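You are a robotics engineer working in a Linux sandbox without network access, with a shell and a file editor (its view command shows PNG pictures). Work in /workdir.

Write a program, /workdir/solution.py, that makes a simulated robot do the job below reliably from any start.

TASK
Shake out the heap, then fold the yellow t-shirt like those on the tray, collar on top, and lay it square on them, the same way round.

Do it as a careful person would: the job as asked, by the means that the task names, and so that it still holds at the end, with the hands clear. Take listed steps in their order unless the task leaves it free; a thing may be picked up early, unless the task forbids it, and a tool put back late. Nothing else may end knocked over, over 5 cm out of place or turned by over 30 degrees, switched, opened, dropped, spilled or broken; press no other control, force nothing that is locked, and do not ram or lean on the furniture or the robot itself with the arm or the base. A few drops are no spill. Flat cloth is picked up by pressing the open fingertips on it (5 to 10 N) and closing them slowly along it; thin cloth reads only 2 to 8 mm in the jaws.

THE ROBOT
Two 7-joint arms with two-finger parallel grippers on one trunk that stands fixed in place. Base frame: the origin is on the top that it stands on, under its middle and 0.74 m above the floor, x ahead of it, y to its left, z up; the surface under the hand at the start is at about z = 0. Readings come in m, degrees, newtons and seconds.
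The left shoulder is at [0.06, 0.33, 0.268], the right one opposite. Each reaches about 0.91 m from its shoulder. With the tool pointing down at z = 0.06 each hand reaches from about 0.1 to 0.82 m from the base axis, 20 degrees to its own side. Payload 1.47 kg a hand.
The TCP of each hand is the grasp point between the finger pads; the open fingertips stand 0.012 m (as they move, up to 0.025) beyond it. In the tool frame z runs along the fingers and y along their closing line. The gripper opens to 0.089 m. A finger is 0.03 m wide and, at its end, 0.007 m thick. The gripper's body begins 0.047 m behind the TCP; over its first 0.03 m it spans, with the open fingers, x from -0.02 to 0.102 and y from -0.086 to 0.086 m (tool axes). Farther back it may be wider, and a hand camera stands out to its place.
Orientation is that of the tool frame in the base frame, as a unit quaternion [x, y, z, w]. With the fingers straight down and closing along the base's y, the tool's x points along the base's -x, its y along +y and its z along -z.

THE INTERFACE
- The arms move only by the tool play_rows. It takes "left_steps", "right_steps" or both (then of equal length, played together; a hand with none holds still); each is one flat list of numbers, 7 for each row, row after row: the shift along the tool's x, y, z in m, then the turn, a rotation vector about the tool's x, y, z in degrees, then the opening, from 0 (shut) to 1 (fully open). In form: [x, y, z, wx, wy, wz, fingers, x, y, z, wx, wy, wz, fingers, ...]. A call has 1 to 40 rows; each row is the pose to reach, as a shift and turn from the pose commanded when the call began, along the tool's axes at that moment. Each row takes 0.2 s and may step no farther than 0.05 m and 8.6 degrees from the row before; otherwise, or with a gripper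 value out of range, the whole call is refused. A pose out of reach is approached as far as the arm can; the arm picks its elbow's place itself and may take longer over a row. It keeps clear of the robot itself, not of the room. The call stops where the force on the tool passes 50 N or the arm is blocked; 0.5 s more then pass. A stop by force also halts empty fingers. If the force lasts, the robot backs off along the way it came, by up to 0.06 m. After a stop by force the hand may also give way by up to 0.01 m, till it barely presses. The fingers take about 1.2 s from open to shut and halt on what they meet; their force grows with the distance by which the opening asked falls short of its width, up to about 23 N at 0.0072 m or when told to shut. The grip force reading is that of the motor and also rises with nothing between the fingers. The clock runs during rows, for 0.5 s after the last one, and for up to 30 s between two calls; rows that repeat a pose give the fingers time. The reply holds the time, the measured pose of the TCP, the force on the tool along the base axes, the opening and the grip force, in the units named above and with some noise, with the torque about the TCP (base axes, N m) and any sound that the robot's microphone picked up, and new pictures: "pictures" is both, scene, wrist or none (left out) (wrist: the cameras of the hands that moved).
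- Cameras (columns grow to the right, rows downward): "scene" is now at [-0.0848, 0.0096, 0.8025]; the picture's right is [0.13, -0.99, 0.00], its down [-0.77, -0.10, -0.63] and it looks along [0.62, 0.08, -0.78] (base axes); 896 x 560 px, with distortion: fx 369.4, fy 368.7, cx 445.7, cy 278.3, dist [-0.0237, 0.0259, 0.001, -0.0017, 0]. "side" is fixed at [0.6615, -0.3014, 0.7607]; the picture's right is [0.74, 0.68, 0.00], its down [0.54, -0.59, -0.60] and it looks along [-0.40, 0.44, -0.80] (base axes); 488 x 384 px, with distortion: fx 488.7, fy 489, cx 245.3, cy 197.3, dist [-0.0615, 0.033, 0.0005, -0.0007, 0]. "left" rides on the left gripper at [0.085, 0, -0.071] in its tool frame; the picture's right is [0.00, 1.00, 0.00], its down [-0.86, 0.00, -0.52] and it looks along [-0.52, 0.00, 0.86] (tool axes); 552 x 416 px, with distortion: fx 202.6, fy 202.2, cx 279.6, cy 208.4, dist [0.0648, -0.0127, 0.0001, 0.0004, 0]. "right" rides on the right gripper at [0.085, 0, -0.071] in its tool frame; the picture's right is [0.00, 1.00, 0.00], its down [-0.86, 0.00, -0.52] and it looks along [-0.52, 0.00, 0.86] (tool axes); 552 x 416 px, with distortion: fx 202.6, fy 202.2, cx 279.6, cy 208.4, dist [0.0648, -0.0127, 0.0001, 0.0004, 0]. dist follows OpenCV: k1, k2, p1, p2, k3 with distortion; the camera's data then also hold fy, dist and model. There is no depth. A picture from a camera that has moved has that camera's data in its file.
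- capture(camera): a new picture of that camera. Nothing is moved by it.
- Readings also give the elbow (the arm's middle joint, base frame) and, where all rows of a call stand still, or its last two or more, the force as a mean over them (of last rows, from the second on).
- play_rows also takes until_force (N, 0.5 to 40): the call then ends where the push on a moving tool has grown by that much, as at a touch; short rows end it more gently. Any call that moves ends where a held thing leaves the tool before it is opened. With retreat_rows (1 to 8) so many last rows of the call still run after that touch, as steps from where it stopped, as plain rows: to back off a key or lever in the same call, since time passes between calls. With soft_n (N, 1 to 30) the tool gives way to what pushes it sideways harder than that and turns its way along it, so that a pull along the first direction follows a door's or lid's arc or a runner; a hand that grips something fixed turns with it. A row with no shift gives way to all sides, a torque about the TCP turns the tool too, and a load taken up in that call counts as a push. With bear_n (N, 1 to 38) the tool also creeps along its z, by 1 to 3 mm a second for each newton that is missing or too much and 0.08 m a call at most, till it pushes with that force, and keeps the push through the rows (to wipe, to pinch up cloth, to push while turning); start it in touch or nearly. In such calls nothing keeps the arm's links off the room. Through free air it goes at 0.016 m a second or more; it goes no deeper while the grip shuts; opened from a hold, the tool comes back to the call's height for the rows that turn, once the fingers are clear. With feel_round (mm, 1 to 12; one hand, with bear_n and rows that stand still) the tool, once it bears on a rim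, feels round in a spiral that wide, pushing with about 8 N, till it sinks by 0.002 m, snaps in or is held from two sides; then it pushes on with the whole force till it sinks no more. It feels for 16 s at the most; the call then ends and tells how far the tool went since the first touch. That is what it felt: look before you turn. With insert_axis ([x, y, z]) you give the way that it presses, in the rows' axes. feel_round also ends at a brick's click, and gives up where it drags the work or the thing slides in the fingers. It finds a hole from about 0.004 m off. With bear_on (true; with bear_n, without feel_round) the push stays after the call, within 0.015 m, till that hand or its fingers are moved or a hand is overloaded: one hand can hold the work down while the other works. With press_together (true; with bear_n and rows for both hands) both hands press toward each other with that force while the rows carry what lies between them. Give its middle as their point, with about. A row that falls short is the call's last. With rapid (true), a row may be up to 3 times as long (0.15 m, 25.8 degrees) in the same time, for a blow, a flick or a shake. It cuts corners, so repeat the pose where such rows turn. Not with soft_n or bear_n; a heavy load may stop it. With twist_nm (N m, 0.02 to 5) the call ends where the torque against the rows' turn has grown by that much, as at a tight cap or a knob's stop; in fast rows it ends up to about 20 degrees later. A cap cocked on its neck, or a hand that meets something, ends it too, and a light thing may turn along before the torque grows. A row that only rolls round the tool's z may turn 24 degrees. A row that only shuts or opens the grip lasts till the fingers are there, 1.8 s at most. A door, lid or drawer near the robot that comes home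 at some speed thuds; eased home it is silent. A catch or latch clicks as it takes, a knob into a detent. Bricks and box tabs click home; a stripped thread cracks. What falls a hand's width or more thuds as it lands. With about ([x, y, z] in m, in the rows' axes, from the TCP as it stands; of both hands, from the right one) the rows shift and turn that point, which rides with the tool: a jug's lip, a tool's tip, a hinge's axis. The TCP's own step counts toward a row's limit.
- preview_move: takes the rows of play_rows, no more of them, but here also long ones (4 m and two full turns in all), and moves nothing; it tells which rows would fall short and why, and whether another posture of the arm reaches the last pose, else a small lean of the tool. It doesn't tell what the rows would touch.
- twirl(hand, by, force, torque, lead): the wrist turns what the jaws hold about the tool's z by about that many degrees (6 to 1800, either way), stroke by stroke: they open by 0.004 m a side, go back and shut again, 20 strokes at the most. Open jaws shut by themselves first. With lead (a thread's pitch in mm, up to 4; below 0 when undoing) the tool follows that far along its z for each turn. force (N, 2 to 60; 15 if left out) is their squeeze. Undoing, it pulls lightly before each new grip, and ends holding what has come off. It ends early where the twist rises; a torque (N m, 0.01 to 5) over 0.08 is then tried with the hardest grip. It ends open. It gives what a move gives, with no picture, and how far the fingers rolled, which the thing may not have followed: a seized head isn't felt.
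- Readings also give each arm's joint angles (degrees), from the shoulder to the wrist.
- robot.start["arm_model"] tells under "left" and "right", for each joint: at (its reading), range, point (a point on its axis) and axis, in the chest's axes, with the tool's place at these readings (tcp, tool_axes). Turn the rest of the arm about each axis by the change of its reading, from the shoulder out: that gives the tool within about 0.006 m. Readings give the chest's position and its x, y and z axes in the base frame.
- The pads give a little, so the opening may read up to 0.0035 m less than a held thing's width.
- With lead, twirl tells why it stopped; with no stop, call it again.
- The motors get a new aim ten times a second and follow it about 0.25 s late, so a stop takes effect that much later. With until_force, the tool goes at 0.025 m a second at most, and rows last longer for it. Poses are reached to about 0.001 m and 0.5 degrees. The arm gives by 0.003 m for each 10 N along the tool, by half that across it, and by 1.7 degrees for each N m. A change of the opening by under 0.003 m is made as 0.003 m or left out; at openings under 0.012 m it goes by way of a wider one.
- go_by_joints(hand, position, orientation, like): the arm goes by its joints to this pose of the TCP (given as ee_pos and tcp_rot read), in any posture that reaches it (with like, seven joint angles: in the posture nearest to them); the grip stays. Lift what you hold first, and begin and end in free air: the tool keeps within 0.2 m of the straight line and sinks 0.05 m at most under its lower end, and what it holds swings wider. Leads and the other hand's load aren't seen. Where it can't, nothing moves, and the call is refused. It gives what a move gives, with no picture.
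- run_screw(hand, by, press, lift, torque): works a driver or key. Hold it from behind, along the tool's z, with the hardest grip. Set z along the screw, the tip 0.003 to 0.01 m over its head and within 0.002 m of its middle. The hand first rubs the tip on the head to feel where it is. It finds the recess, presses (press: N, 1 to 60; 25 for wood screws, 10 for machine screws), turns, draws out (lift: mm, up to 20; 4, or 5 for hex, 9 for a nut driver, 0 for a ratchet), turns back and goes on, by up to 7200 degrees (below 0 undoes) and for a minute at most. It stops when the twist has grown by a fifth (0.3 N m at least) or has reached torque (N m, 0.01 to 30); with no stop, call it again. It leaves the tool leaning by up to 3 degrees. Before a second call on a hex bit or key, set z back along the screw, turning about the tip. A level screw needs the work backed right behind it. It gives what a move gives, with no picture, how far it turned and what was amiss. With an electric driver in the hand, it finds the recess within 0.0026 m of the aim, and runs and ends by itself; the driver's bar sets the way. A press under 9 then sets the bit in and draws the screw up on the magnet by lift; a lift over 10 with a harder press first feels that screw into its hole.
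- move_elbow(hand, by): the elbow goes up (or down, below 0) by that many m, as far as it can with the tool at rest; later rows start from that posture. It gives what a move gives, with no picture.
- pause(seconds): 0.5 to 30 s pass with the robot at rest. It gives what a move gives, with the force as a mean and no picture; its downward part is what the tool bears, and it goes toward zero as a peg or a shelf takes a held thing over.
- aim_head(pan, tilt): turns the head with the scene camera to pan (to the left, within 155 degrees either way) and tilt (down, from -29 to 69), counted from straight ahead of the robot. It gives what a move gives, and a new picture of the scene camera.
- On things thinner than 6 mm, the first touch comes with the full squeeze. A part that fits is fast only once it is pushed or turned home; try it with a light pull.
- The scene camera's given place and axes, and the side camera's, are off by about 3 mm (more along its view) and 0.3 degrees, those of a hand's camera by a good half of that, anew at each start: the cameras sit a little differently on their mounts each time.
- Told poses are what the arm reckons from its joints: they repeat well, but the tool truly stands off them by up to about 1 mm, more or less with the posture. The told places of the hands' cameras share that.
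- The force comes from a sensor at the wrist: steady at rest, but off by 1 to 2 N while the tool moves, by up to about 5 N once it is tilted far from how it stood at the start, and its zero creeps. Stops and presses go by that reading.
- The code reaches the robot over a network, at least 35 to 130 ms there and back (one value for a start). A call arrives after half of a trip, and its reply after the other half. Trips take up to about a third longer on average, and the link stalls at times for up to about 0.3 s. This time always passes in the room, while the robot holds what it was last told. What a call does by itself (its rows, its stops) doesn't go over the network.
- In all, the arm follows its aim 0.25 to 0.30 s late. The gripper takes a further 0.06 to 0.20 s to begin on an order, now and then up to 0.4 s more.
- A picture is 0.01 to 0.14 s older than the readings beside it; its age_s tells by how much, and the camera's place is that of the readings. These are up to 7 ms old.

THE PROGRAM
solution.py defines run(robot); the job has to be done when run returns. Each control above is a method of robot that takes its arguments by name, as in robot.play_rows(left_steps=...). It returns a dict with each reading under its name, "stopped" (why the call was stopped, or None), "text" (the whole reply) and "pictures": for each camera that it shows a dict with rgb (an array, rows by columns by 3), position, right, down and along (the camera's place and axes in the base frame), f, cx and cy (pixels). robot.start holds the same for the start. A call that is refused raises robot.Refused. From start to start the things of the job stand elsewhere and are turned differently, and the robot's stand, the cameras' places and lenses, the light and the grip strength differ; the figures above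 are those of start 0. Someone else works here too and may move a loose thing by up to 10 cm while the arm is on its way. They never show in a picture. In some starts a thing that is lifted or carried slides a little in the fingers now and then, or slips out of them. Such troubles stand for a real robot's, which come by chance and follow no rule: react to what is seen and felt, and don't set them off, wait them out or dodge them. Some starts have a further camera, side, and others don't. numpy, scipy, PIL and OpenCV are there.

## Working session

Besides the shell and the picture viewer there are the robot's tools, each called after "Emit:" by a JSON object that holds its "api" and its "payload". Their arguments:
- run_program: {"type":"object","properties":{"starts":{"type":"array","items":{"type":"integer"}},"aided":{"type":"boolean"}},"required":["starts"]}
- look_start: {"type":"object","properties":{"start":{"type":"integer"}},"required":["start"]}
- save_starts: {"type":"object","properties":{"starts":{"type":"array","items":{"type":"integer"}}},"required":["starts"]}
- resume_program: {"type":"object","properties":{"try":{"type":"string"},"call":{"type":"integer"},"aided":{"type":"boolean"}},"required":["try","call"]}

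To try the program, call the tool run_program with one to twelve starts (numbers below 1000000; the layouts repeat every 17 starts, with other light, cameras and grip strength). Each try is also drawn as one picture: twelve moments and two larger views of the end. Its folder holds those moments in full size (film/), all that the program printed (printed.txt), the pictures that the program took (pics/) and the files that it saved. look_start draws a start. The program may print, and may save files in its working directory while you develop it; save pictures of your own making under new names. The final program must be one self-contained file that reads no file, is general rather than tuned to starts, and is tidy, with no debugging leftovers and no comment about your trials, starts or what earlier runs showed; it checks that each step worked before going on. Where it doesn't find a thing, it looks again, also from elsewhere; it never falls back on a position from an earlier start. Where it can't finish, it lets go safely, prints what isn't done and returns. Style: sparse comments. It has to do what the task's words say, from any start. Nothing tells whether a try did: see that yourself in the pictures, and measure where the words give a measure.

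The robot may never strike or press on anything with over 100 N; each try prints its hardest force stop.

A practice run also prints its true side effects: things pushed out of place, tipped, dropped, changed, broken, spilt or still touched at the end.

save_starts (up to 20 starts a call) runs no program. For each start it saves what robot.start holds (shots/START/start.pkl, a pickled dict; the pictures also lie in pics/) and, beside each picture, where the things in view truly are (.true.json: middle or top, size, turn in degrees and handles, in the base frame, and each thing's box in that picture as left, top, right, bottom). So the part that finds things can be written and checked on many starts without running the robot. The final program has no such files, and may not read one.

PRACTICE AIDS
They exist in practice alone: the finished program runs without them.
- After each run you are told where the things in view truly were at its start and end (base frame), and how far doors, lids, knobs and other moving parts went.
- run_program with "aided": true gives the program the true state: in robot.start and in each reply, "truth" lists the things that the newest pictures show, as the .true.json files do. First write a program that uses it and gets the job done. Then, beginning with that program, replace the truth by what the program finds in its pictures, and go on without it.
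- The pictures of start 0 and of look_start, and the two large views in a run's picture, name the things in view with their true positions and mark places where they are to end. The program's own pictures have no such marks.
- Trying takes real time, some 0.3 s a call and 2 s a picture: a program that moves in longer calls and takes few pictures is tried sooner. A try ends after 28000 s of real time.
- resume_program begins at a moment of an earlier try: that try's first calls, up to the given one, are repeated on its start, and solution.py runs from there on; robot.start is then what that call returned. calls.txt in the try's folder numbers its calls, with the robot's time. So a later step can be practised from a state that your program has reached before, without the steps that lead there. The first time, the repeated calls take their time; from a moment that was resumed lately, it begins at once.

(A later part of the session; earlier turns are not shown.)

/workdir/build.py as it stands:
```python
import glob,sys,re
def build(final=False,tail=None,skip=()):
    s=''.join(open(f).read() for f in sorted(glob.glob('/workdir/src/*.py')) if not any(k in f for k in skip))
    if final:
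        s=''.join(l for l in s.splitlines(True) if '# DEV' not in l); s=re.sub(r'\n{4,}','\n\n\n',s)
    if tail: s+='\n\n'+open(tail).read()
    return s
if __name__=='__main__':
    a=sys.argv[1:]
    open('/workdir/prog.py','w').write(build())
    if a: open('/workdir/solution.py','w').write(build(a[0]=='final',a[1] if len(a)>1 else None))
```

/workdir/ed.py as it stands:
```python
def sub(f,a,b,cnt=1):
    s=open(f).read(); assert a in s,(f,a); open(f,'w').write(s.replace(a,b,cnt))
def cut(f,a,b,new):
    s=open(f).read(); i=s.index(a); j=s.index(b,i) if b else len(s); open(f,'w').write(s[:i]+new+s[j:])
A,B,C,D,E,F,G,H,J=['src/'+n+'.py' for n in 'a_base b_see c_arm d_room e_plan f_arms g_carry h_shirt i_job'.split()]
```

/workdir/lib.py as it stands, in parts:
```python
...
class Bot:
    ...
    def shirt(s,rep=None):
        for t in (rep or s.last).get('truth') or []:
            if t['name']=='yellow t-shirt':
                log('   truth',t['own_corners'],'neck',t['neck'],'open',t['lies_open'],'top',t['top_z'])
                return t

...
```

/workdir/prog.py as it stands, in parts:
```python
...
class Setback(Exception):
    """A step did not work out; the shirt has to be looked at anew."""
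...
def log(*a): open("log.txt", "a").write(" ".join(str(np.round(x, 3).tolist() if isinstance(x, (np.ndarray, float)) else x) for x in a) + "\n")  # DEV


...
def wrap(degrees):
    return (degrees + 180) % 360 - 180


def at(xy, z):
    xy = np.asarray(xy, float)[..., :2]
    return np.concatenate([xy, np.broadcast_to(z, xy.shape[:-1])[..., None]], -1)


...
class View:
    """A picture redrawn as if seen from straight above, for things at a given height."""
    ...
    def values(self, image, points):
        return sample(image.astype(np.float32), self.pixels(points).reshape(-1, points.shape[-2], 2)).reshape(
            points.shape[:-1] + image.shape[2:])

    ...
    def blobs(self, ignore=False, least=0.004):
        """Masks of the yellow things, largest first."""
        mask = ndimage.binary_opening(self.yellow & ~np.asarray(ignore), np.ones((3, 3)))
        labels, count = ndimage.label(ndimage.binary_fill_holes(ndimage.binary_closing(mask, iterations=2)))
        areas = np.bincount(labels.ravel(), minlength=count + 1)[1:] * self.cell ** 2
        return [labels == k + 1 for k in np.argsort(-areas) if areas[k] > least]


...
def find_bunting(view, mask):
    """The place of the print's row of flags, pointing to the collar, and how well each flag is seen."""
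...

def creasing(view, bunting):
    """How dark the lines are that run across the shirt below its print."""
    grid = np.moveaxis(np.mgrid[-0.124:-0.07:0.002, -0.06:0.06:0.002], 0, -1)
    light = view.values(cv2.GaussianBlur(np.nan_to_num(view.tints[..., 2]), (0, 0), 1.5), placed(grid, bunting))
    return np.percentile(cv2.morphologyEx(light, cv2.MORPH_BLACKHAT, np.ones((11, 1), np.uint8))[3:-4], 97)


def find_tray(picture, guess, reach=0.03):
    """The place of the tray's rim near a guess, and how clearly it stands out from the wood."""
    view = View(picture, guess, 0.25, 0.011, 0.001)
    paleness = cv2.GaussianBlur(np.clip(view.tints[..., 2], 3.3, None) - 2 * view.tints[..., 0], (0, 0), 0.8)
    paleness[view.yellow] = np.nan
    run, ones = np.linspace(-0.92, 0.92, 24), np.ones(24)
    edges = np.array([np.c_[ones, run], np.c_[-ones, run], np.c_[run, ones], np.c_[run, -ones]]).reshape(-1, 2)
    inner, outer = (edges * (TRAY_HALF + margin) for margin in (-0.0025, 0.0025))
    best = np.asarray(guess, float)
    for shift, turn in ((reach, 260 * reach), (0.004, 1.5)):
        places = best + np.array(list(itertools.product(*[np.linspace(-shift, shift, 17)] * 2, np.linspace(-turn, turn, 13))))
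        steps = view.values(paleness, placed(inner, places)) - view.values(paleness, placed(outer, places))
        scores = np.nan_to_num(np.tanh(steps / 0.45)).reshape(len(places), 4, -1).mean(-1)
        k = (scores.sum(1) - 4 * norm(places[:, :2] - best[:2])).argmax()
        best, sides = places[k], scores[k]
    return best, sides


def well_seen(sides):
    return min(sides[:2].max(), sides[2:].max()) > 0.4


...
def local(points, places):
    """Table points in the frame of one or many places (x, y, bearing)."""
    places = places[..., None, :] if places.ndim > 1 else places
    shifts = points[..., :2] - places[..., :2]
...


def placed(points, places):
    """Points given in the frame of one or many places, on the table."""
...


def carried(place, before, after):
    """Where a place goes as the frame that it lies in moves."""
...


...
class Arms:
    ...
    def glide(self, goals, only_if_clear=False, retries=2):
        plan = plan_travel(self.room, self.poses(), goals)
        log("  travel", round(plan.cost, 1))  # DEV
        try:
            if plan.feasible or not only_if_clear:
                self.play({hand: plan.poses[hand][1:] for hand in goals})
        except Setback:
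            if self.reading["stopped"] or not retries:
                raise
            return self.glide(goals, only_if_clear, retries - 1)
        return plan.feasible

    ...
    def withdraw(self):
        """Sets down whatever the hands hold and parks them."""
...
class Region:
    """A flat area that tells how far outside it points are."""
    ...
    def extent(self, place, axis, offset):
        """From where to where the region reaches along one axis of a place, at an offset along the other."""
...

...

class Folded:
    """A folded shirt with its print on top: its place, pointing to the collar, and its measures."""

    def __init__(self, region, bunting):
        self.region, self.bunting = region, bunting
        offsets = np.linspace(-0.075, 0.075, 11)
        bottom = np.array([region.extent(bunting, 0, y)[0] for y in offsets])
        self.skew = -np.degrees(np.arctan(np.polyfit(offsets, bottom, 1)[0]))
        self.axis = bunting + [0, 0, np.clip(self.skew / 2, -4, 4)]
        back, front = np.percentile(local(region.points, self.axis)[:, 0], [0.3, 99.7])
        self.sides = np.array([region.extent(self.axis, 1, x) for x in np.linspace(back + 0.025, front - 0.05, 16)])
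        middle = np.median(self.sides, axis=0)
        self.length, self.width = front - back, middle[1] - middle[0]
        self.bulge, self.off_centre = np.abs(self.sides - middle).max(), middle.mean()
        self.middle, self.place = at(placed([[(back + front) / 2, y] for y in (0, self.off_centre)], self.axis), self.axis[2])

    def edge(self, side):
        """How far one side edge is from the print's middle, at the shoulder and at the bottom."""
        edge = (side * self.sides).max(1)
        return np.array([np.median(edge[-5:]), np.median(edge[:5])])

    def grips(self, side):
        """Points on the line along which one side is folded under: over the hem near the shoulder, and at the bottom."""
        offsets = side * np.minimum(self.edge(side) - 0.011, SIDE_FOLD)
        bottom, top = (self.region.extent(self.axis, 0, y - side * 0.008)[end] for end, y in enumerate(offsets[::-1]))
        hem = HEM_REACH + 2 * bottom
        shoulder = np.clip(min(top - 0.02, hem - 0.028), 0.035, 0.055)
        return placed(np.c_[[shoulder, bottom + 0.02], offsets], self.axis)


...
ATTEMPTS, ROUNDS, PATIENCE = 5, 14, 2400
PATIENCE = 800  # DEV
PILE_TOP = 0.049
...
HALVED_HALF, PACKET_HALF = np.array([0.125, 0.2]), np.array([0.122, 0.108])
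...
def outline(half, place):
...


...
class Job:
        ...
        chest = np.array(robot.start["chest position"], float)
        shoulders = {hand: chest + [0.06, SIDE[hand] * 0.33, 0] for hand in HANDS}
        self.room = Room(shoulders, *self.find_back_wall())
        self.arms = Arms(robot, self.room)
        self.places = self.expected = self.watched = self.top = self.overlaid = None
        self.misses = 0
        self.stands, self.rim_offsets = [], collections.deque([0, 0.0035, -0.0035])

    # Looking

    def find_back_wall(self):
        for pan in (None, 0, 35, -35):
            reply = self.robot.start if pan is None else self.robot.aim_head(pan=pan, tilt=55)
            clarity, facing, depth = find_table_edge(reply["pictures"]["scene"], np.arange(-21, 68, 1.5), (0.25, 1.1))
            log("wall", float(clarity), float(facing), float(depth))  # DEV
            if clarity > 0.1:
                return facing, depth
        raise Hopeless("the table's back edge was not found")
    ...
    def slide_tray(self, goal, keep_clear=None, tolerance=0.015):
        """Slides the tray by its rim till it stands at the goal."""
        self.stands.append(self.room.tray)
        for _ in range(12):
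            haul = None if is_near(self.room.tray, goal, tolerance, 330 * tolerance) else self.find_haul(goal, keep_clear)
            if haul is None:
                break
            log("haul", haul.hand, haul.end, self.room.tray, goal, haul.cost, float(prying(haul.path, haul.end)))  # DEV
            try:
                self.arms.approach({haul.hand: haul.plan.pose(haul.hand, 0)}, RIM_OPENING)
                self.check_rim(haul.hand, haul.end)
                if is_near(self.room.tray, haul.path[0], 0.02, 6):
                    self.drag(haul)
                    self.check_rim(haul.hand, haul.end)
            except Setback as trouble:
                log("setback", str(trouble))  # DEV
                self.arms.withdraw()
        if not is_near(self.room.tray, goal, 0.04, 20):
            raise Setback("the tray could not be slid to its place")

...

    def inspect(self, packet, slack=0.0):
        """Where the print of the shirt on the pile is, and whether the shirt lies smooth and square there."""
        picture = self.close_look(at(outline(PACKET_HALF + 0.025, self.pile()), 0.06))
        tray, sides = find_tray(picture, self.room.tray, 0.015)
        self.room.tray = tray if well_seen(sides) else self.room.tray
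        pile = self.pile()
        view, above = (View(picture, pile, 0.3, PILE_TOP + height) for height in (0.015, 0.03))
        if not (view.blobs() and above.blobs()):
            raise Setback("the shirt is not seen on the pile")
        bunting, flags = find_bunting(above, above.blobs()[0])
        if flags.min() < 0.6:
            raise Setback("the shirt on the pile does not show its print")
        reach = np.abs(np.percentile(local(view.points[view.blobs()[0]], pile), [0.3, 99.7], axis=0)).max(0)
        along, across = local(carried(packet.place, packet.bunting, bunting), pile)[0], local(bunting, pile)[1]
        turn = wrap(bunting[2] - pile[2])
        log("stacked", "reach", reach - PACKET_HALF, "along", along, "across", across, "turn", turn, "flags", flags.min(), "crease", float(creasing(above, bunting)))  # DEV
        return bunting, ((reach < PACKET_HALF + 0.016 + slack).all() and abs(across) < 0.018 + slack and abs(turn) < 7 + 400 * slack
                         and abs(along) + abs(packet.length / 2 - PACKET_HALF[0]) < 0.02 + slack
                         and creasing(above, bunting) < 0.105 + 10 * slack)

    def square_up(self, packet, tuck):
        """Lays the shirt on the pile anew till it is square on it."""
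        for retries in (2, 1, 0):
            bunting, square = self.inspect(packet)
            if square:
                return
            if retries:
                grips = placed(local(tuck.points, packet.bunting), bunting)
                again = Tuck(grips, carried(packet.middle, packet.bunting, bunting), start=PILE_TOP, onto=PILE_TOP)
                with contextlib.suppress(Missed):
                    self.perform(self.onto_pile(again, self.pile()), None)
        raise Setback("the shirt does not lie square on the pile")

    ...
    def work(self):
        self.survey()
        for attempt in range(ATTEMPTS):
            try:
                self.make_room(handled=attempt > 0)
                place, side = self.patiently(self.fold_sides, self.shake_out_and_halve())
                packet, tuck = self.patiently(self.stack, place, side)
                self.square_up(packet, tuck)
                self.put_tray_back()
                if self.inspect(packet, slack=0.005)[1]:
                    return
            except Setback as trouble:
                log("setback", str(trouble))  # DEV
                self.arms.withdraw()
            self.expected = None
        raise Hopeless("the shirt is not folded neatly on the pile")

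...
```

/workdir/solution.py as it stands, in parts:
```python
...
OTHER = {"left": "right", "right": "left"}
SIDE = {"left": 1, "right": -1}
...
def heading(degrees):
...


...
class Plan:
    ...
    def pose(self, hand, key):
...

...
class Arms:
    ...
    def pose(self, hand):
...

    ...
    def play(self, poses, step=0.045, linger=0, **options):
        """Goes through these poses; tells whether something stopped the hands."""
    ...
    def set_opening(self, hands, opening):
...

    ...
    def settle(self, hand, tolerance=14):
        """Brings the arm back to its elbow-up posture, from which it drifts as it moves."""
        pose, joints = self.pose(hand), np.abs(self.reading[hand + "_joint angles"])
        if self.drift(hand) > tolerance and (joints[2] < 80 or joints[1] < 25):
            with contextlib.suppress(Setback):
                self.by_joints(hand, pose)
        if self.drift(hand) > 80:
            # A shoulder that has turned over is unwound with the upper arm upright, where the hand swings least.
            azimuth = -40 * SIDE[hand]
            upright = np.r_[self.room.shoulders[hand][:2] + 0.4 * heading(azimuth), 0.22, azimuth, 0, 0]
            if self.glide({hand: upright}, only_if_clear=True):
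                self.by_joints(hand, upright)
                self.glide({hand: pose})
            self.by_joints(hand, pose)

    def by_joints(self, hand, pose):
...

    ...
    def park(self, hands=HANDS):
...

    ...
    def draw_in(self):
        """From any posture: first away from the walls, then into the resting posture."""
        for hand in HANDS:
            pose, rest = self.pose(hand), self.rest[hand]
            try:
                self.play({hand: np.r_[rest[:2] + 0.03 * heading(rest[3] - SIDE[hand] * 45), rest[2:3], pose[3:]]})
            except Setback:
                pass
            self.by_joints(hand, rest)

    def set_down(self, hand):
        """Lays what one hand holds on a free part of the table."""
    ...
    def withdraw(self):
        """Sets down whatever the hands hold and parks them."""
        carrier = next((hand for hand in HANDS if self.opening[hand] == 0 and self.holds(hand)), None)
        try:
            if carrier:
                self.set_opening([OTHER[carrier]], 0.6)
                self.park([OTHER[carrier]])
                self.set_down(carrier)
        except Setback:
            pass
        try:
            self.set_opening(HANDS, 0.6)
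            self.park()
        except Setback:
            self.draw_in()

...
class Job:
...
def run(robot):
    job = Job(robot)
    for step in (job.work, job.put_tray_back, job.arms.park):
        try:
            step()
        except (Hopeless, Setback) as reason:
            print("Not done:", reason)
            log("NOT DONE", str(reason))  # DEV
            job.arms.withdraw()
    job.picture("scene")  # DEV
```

View /workdir/pics/t.png

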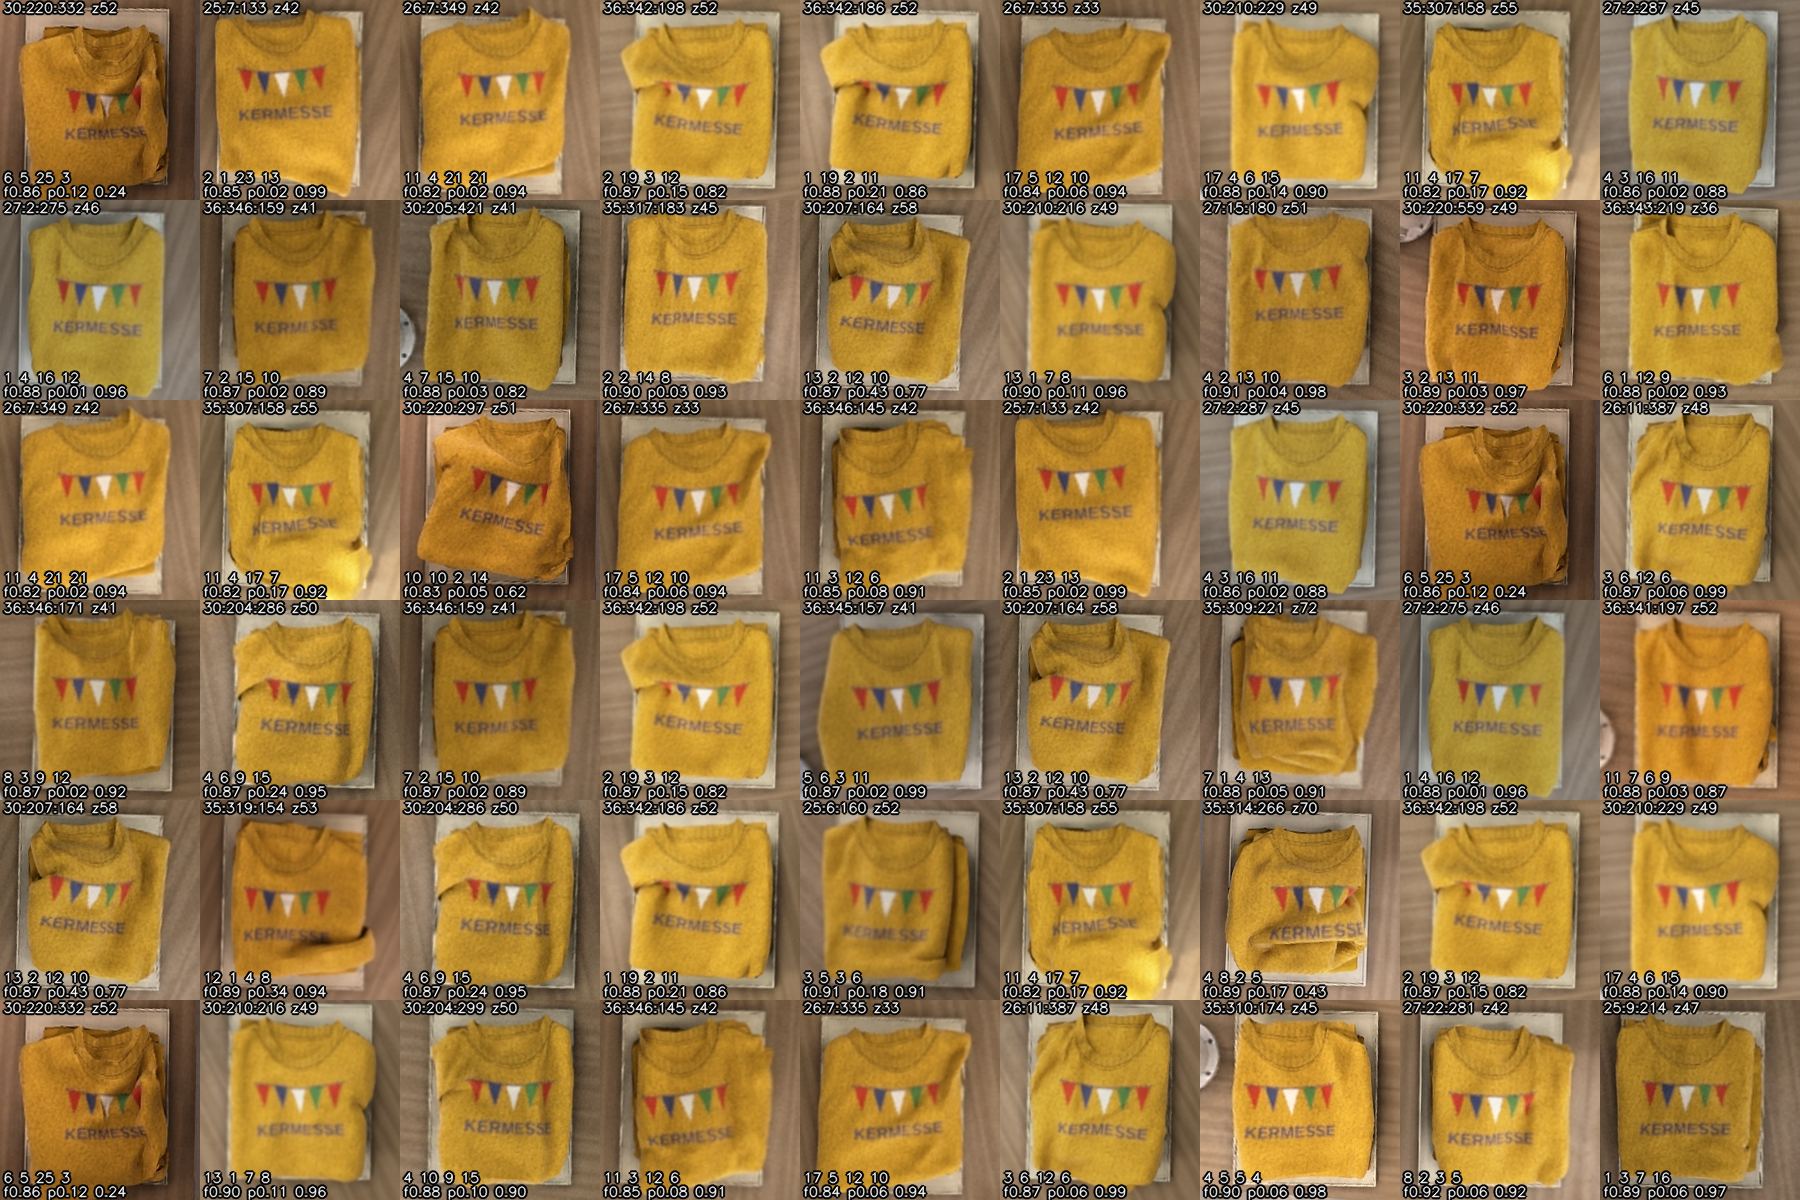

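```bash
cd /workdir && cat > e8.py <<'EOF'
from ed import *
import re
cut(B,"def creasing(view, bunting):","def find_tray(",'''def creasing(view, bunting):
    """Strain of the dark lines that run across a folded shirt, below its print or beside it."""
    x, y = np.mgrid[-0.124:0.06:0.002, -0.09:0.091:0.002]
    light = view.values(cv2.GaussianBlur(np.nan_to_num(view.tints[..., 2]), (0, 0), 1.5), placed(np.dstack([x, y]), bunting))
    lines = cv2.morphologyEx(light, cv2.MORPH_BLACKHAT, np.ones((11, 1), np.uint8))
    below = np.percentile(lines[(np.abs(x + 0.099) < 0.02) & (np.abs(y) < 0.06)], 97)
    beside = max(lines[12:-5, side * y[0] > 0.072].mean(1).max() for side in (1, -1))
    return max(below / 0.11, beside / 0.09)


''')
sub(H,"class Folded:",'''def sticking_out(region, axis):
    """How far anything stands out from the sides or the bottom of a folded shirt."""
    sides = np.array([region.extent(axis, 1, x) for x in np.linspace(-0.105, 0.085, 30)]) * [-1, 1]
    edges = np.c_[sides, [-region.extent(axis, 0, y)[0] for y in np.linspace(-0.09, 0.09, 30)]]
    return (edges.max(0) - np.median(edges, axis=0)).max()


class Folded:''')
cut(J,"    def inspect(self, packet, slack=0.0):","    def square_up(",'''    def inspect(self, packet, slack=0.0):
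        """Where the print of the shirt on the pile is, and whether the shirt lies smooth and square there."""
        picture = self.close_look(at(outline(PACKET_HALF + 0.025, self.pile()), 0.06))
        tray, sides = find_tray(picture, self.room.tray, 0.015)
        self.room.tray = tray if well_seen(sides) else self.room.tray
        pile = self.pile()
        view, above = (View(picture, pile, 0.3, PILE_TOP + height) for height in (0.015, 0.03))
        if not (view.blobs() and above.blobs()):
            raise Setback("the shirt is not seen on the pile")
        bunting, flags = find_bunting(above, above.blobs()[0])
        if flags.min() < 0.6:
            raise Setback("the shirt on the pile does not show its print")
        region = Region(view.blobs()[0], view.origin, view.cell)
        overhang = (np.abs(np.percentile(local(region.points, pile), [0.3, 99.7], axis=0)) - PACKET_HALF).max()
        along, across = local(carried(packet.place, packet.bunting, bunting), pile)[0], local(bunting, pile)[1]
        turn = wrap(bunting[2] - pile[2])
        flaws = [overhang / 0.016, (abs(along) + abs(packet.length / 2 - PACKET_HALF[0])) / 0.02, abs(across) / 0.018,
                 abs(turn) / 7, sticking_out(region, pile + [0, 0, turn / 2]) / 0.015, creasing(above, bunting)]
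        log("stacked", np.array(flaws))  # DEV
        # Late in the job, folding it anew would risk more than it could gain.
        return bunting, max(flaws) < 1 + slack + 0.5 * (self.arms.reading["t"] / PATIENCE) ** 2

''')
sub(J,"slack=0.005","slack=0.3")
s=open(J).read()
s,n=re.subn(r'log\("setback", str\(trouble\)\)  # DEV\n +self\.arms\.withdraw\(\)','self.recover(trouble)',s); print(n)
s=s.replace("    # Looking\n",'''    def recover(self, trouble):
        print("Trying again:", trouble)
        log("setback", str(trouble))  # DEV
        self.arms.withdraw()

    # Looking
''')
s=s.replace('''        except Setback:
            self.arms.withdraw()
            return None''','''        except Setback as trouble:
            self.recover(trouble)
            return None''')
open(J,'w').write(s)
EOF
python3 e8.py; python3 build.py; cat > t_neat2.py <<'EOF'
import pickle,cv2,numpy as np,sys,prog
from prog import *
D=pickle.load(open('/tmp/stacked.pkl','rb'))
L=[]
prog.log=lambda *a:L.append(a[1])
for n,p,pl,y in D:
    class F(Job):
        def __init__(s):
            s.room=type('R',(),{'tray':pl})(); s.arms=type('A',(),{'reading':{'t':450}})()
        def pile(s): return pl
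        def close_look(s,_): return p
    pk=type('P',(),{'place':np.array([-0.018,0,0]),'bunting':np.zeros(3),'length':0.244})()
    L.clear()
    try: ok=F().inspect(pk)[1]
    except Setback as e: ok=str(e)
    if ok is not True and ok is not np.True_: print(n,ok,np.round(L,2))
print(len(D))
EOF
python3 t_neat2.py
```

```text
5
25:18:137 False [[1.25 0.45 1.87 0.19 0.31 0.49]]
25:6:160 False [[0.49 0.41 0.77 0.83 0.35 2.  ]]
25:7:133 False [[1.19 0.93 1.59 0.27 1.57 0.19]]
25:9:214 False [[1.18 0.16 1.26 0.21 0.46 0.68]]
26:7:335 False [[1.   0.38 0.3  0.49 1.17 0.8 ]]
26:7:349 False [[0.59 0.52 0.12 0.36 1.39 0.33]]
30:204:286 False [[0.35 0.01 0.9  0.28 0.62 2.7 ]]
30:207:164 False [[-0.07  0.02  0.8   0.12  0.89  4.8 ]]
30:210:216 False [[0.22 0.08 0.13 0.01 0.78 1.26]]
30:210:229 False [[0.34 0.08 0.06 0.49 1.16 1.57]]
30:220:297 False [[0.82 0.36 0.88 2.09 0.68 1.38]]
30:220:332 the shirt on the pile does not show its print []
35:307:158 False [[1.93 0.07 0.82 0.08 1.15 1.91]]
35:309:221 False [[0.46 0.42 0.55 0.19 0.5  1.18]]
35:314:266 the shirt on the pile does not show its print []
35:319:154 False [[-0.05  0.58  1.17  0.32  0.81  3.77]]
36:340:242 False [[1.37 0.53 0.36 0.29 0.69 0.37]]
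36:342:186 False [[0.27 0.08 0.27 0.62 1.28 2.34]]
36:342:198 False [[0.19 0.16 0.35 0.52 1.25 1.62]]
36:346:145 False [[0.92 0.65 1.21 1.32 0.83 0.84]]
78
```

```bash
cd /workdir && cat > e9.py <<'EOF'
from ed import *
sub(F,'''            try:
                self.play({hand: np.r_[rest[:2] + 0.03 * heading(rest[3] - SIDE[hand] * 45), rest[2:3], pose[3:]]})
            except Setback:
                pass
            self.by_joints(hand, rest)
''','''            with contextlib.suppress(Setback):
                self.play({hand: np.r_[rest[:2] + 0.03 * heading(rest[3] - SIDE[hand] * 45), rest[2:3], pose[3:]]})
            with contextlib.suppress(Setback):
                self.by_joints(hand, rest)
''')
sub(F,'''        try:
            if carrier:
                self.set_opening([OTHER[carrier]], 0.6)
                self.park([OTHER[carrier]])
                self.set_down(carrier)
        except Setback:
            pass
''','''        if carrier:
            with contextlib.suppress(Setback):
                self.set_opening([OTHER[carrier]], 0.6)
                self.park([OTHER[carrier]])
                self.set_down(carrier)
''')
sub(J,'''    job = Job(robot)
''','''    try:
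        job = Job(robot)
    except Hopeless as reason:
        print("Not done:", reason)
        return
''')
EOF
python3 e9.py; python3 build.py final; cat > unused.py <<'EOF'
import ast,re,collections
s=open('solution.py').read(); t=ast.parse(s)
words=collections.Counter(re.findall(r'[A-Za-z_]\w*',s))
print('once:',[w for n in ast.walk(t) for w in ([n.name] if isinstance(n,(ast.FunctionDef,ast.ClassDef)) else [n.id] if isinstance(n,ast.Name) and isinstance(n.ctx,ast.Store) else [n.attr] if isinstance(n,ast.Attribute) and isinstance(n.ctx,ast.Store) else [a.asname or a.name for a in n.names] if isinstance(n,(ast.Import,ast.ImportFrom)) else []) if words[w]==1])
st={n.attr for n in ast.walk(t) if isinstance(n,ast.Attribute) and isinstance(n.ctx,ast.Store)}; ld={n.attr for n in ast.walk(t) if isinstance(n,ast.Attribute) and isinstance(n.ctx,ast.Load)}
print('attrs never read',st-ld)
for f in ast.walk(t):
    if isinstance(f,ast.FunctionDef):
        S={n.id for n in ast.walk(f) if isinstance(n,ast.Name) and isinstance(n.ctx,ast.Store)}|{a.arg for a in f.args.args}; L={n.id for n in ast.walk(f) if isinstance(n,ast.Name) and isinstance(n.ctx,ast.Load)}
        u=S-L-{'_','self'}
        if u: print(f.name,u)
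import builtins
defined={n.id for n in ast.walk(t) if isinstance(n,ast.Name) and isinstance(n.ctx,ast.Store)}|{n.name for n in ast.walk(t) if isinstance(n,(ast.FunctionDef,ast.ClassDef,ast.ExceptHandler))}|{n.arg for n in ast.walk(t) if isinstance(n,ast.arg)}|{(a.asname or a.name) for n in ast.walk(t) if isinstance(n,(ast.Import,ast.ImportFrom)) for a in n.names}|set(dir(builtins))
print('undefined',{n.id for n in ast.walk(t) if isinstance(n,ast.Name)}-defined)
print('lines',s.count('\n'),'long',[(i+1,len(l)) for i,l in enumerate(s.split('\n')) if len(l)>130])
print([l for l in s.split('\n') if re.search(r'DEV|truth|open\(|log\(',l) and 'np.log' not in l])
EOF
python3 unused.py
```

```text
once: ['optimize', 'bulge']
attrs never read {'bulge'}
undefined set()
lines 1867 long [(478, 131), (611, 135), (1429, 135), (1505, 140), (1527, 136), (1669, 132), (1761, 137), (1774, 137)]
[]
```

```bash
cd /workdir && ls && python3 unused.py; grep -n "optimize\|bulge" src/*.py | head -20; wc -l solution.py
```

```text
__pycache__
all.py
arch.py
big.py
build.py
crease.py
e1.py
e2.py
e3.py
e4.py
e5.py
e6.py
e7.py
e8.py
e9.py
ed.py
exp.py
fl.py
gaps.py
geo.py
hauls.py
kin.py
land.py
last.py
late.py
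lib.py
m1.txt
m2.txt
mont.py
off.py
pick.py
pics
prog.py
queue.json
results.txt
room.py
runs
shots
show.py
solution.py
src
src_021
src_023
src_025
src_026
src_027
src_030
src_035
src_036
start0
summ.py
t1.py
t2.py
t3.py
t4.py
t5.py
t_arm.py
t_bad.py
t_col.py
t_crease.py
t_crease2.py
t_crease3.py
t_ctl.py
t_decide.py
t_fit.py
t_haul.py
t_haul2.py
t_hid.py
t_ims.py
t_mock.py
t_neat.py
t_neat2.py
t_waist.py
t_wall.py
tail.py
tail_flat.py
tail_pinch.py
top.py
tw.py
unused.py
view.py
widths.py
once: ['optimize', 'bulge']
attrs never read {'bulge'}
undefined set()
lines 1867 long [(478, 131), (611, 135), (1429, 135), (1505, 140), (1527, 136), (1669, 132), (1761, 137), (1774, 137)]
[]
src/a_base.py:8:from scipy import ndimage, optimize
src/h_shirt.py:198:        self.bulge, self.off_centre = np.abs(self.sides - middle).max(), middle.mean()
src/i_job.py:196:                log("oblong", shirt.place, "size", shirt.length, shirt.width, "bulge", shirt.bulge, "off", shirt.off_centre, "skew", shirt.skew)  # DEV
1867 solution.py
```

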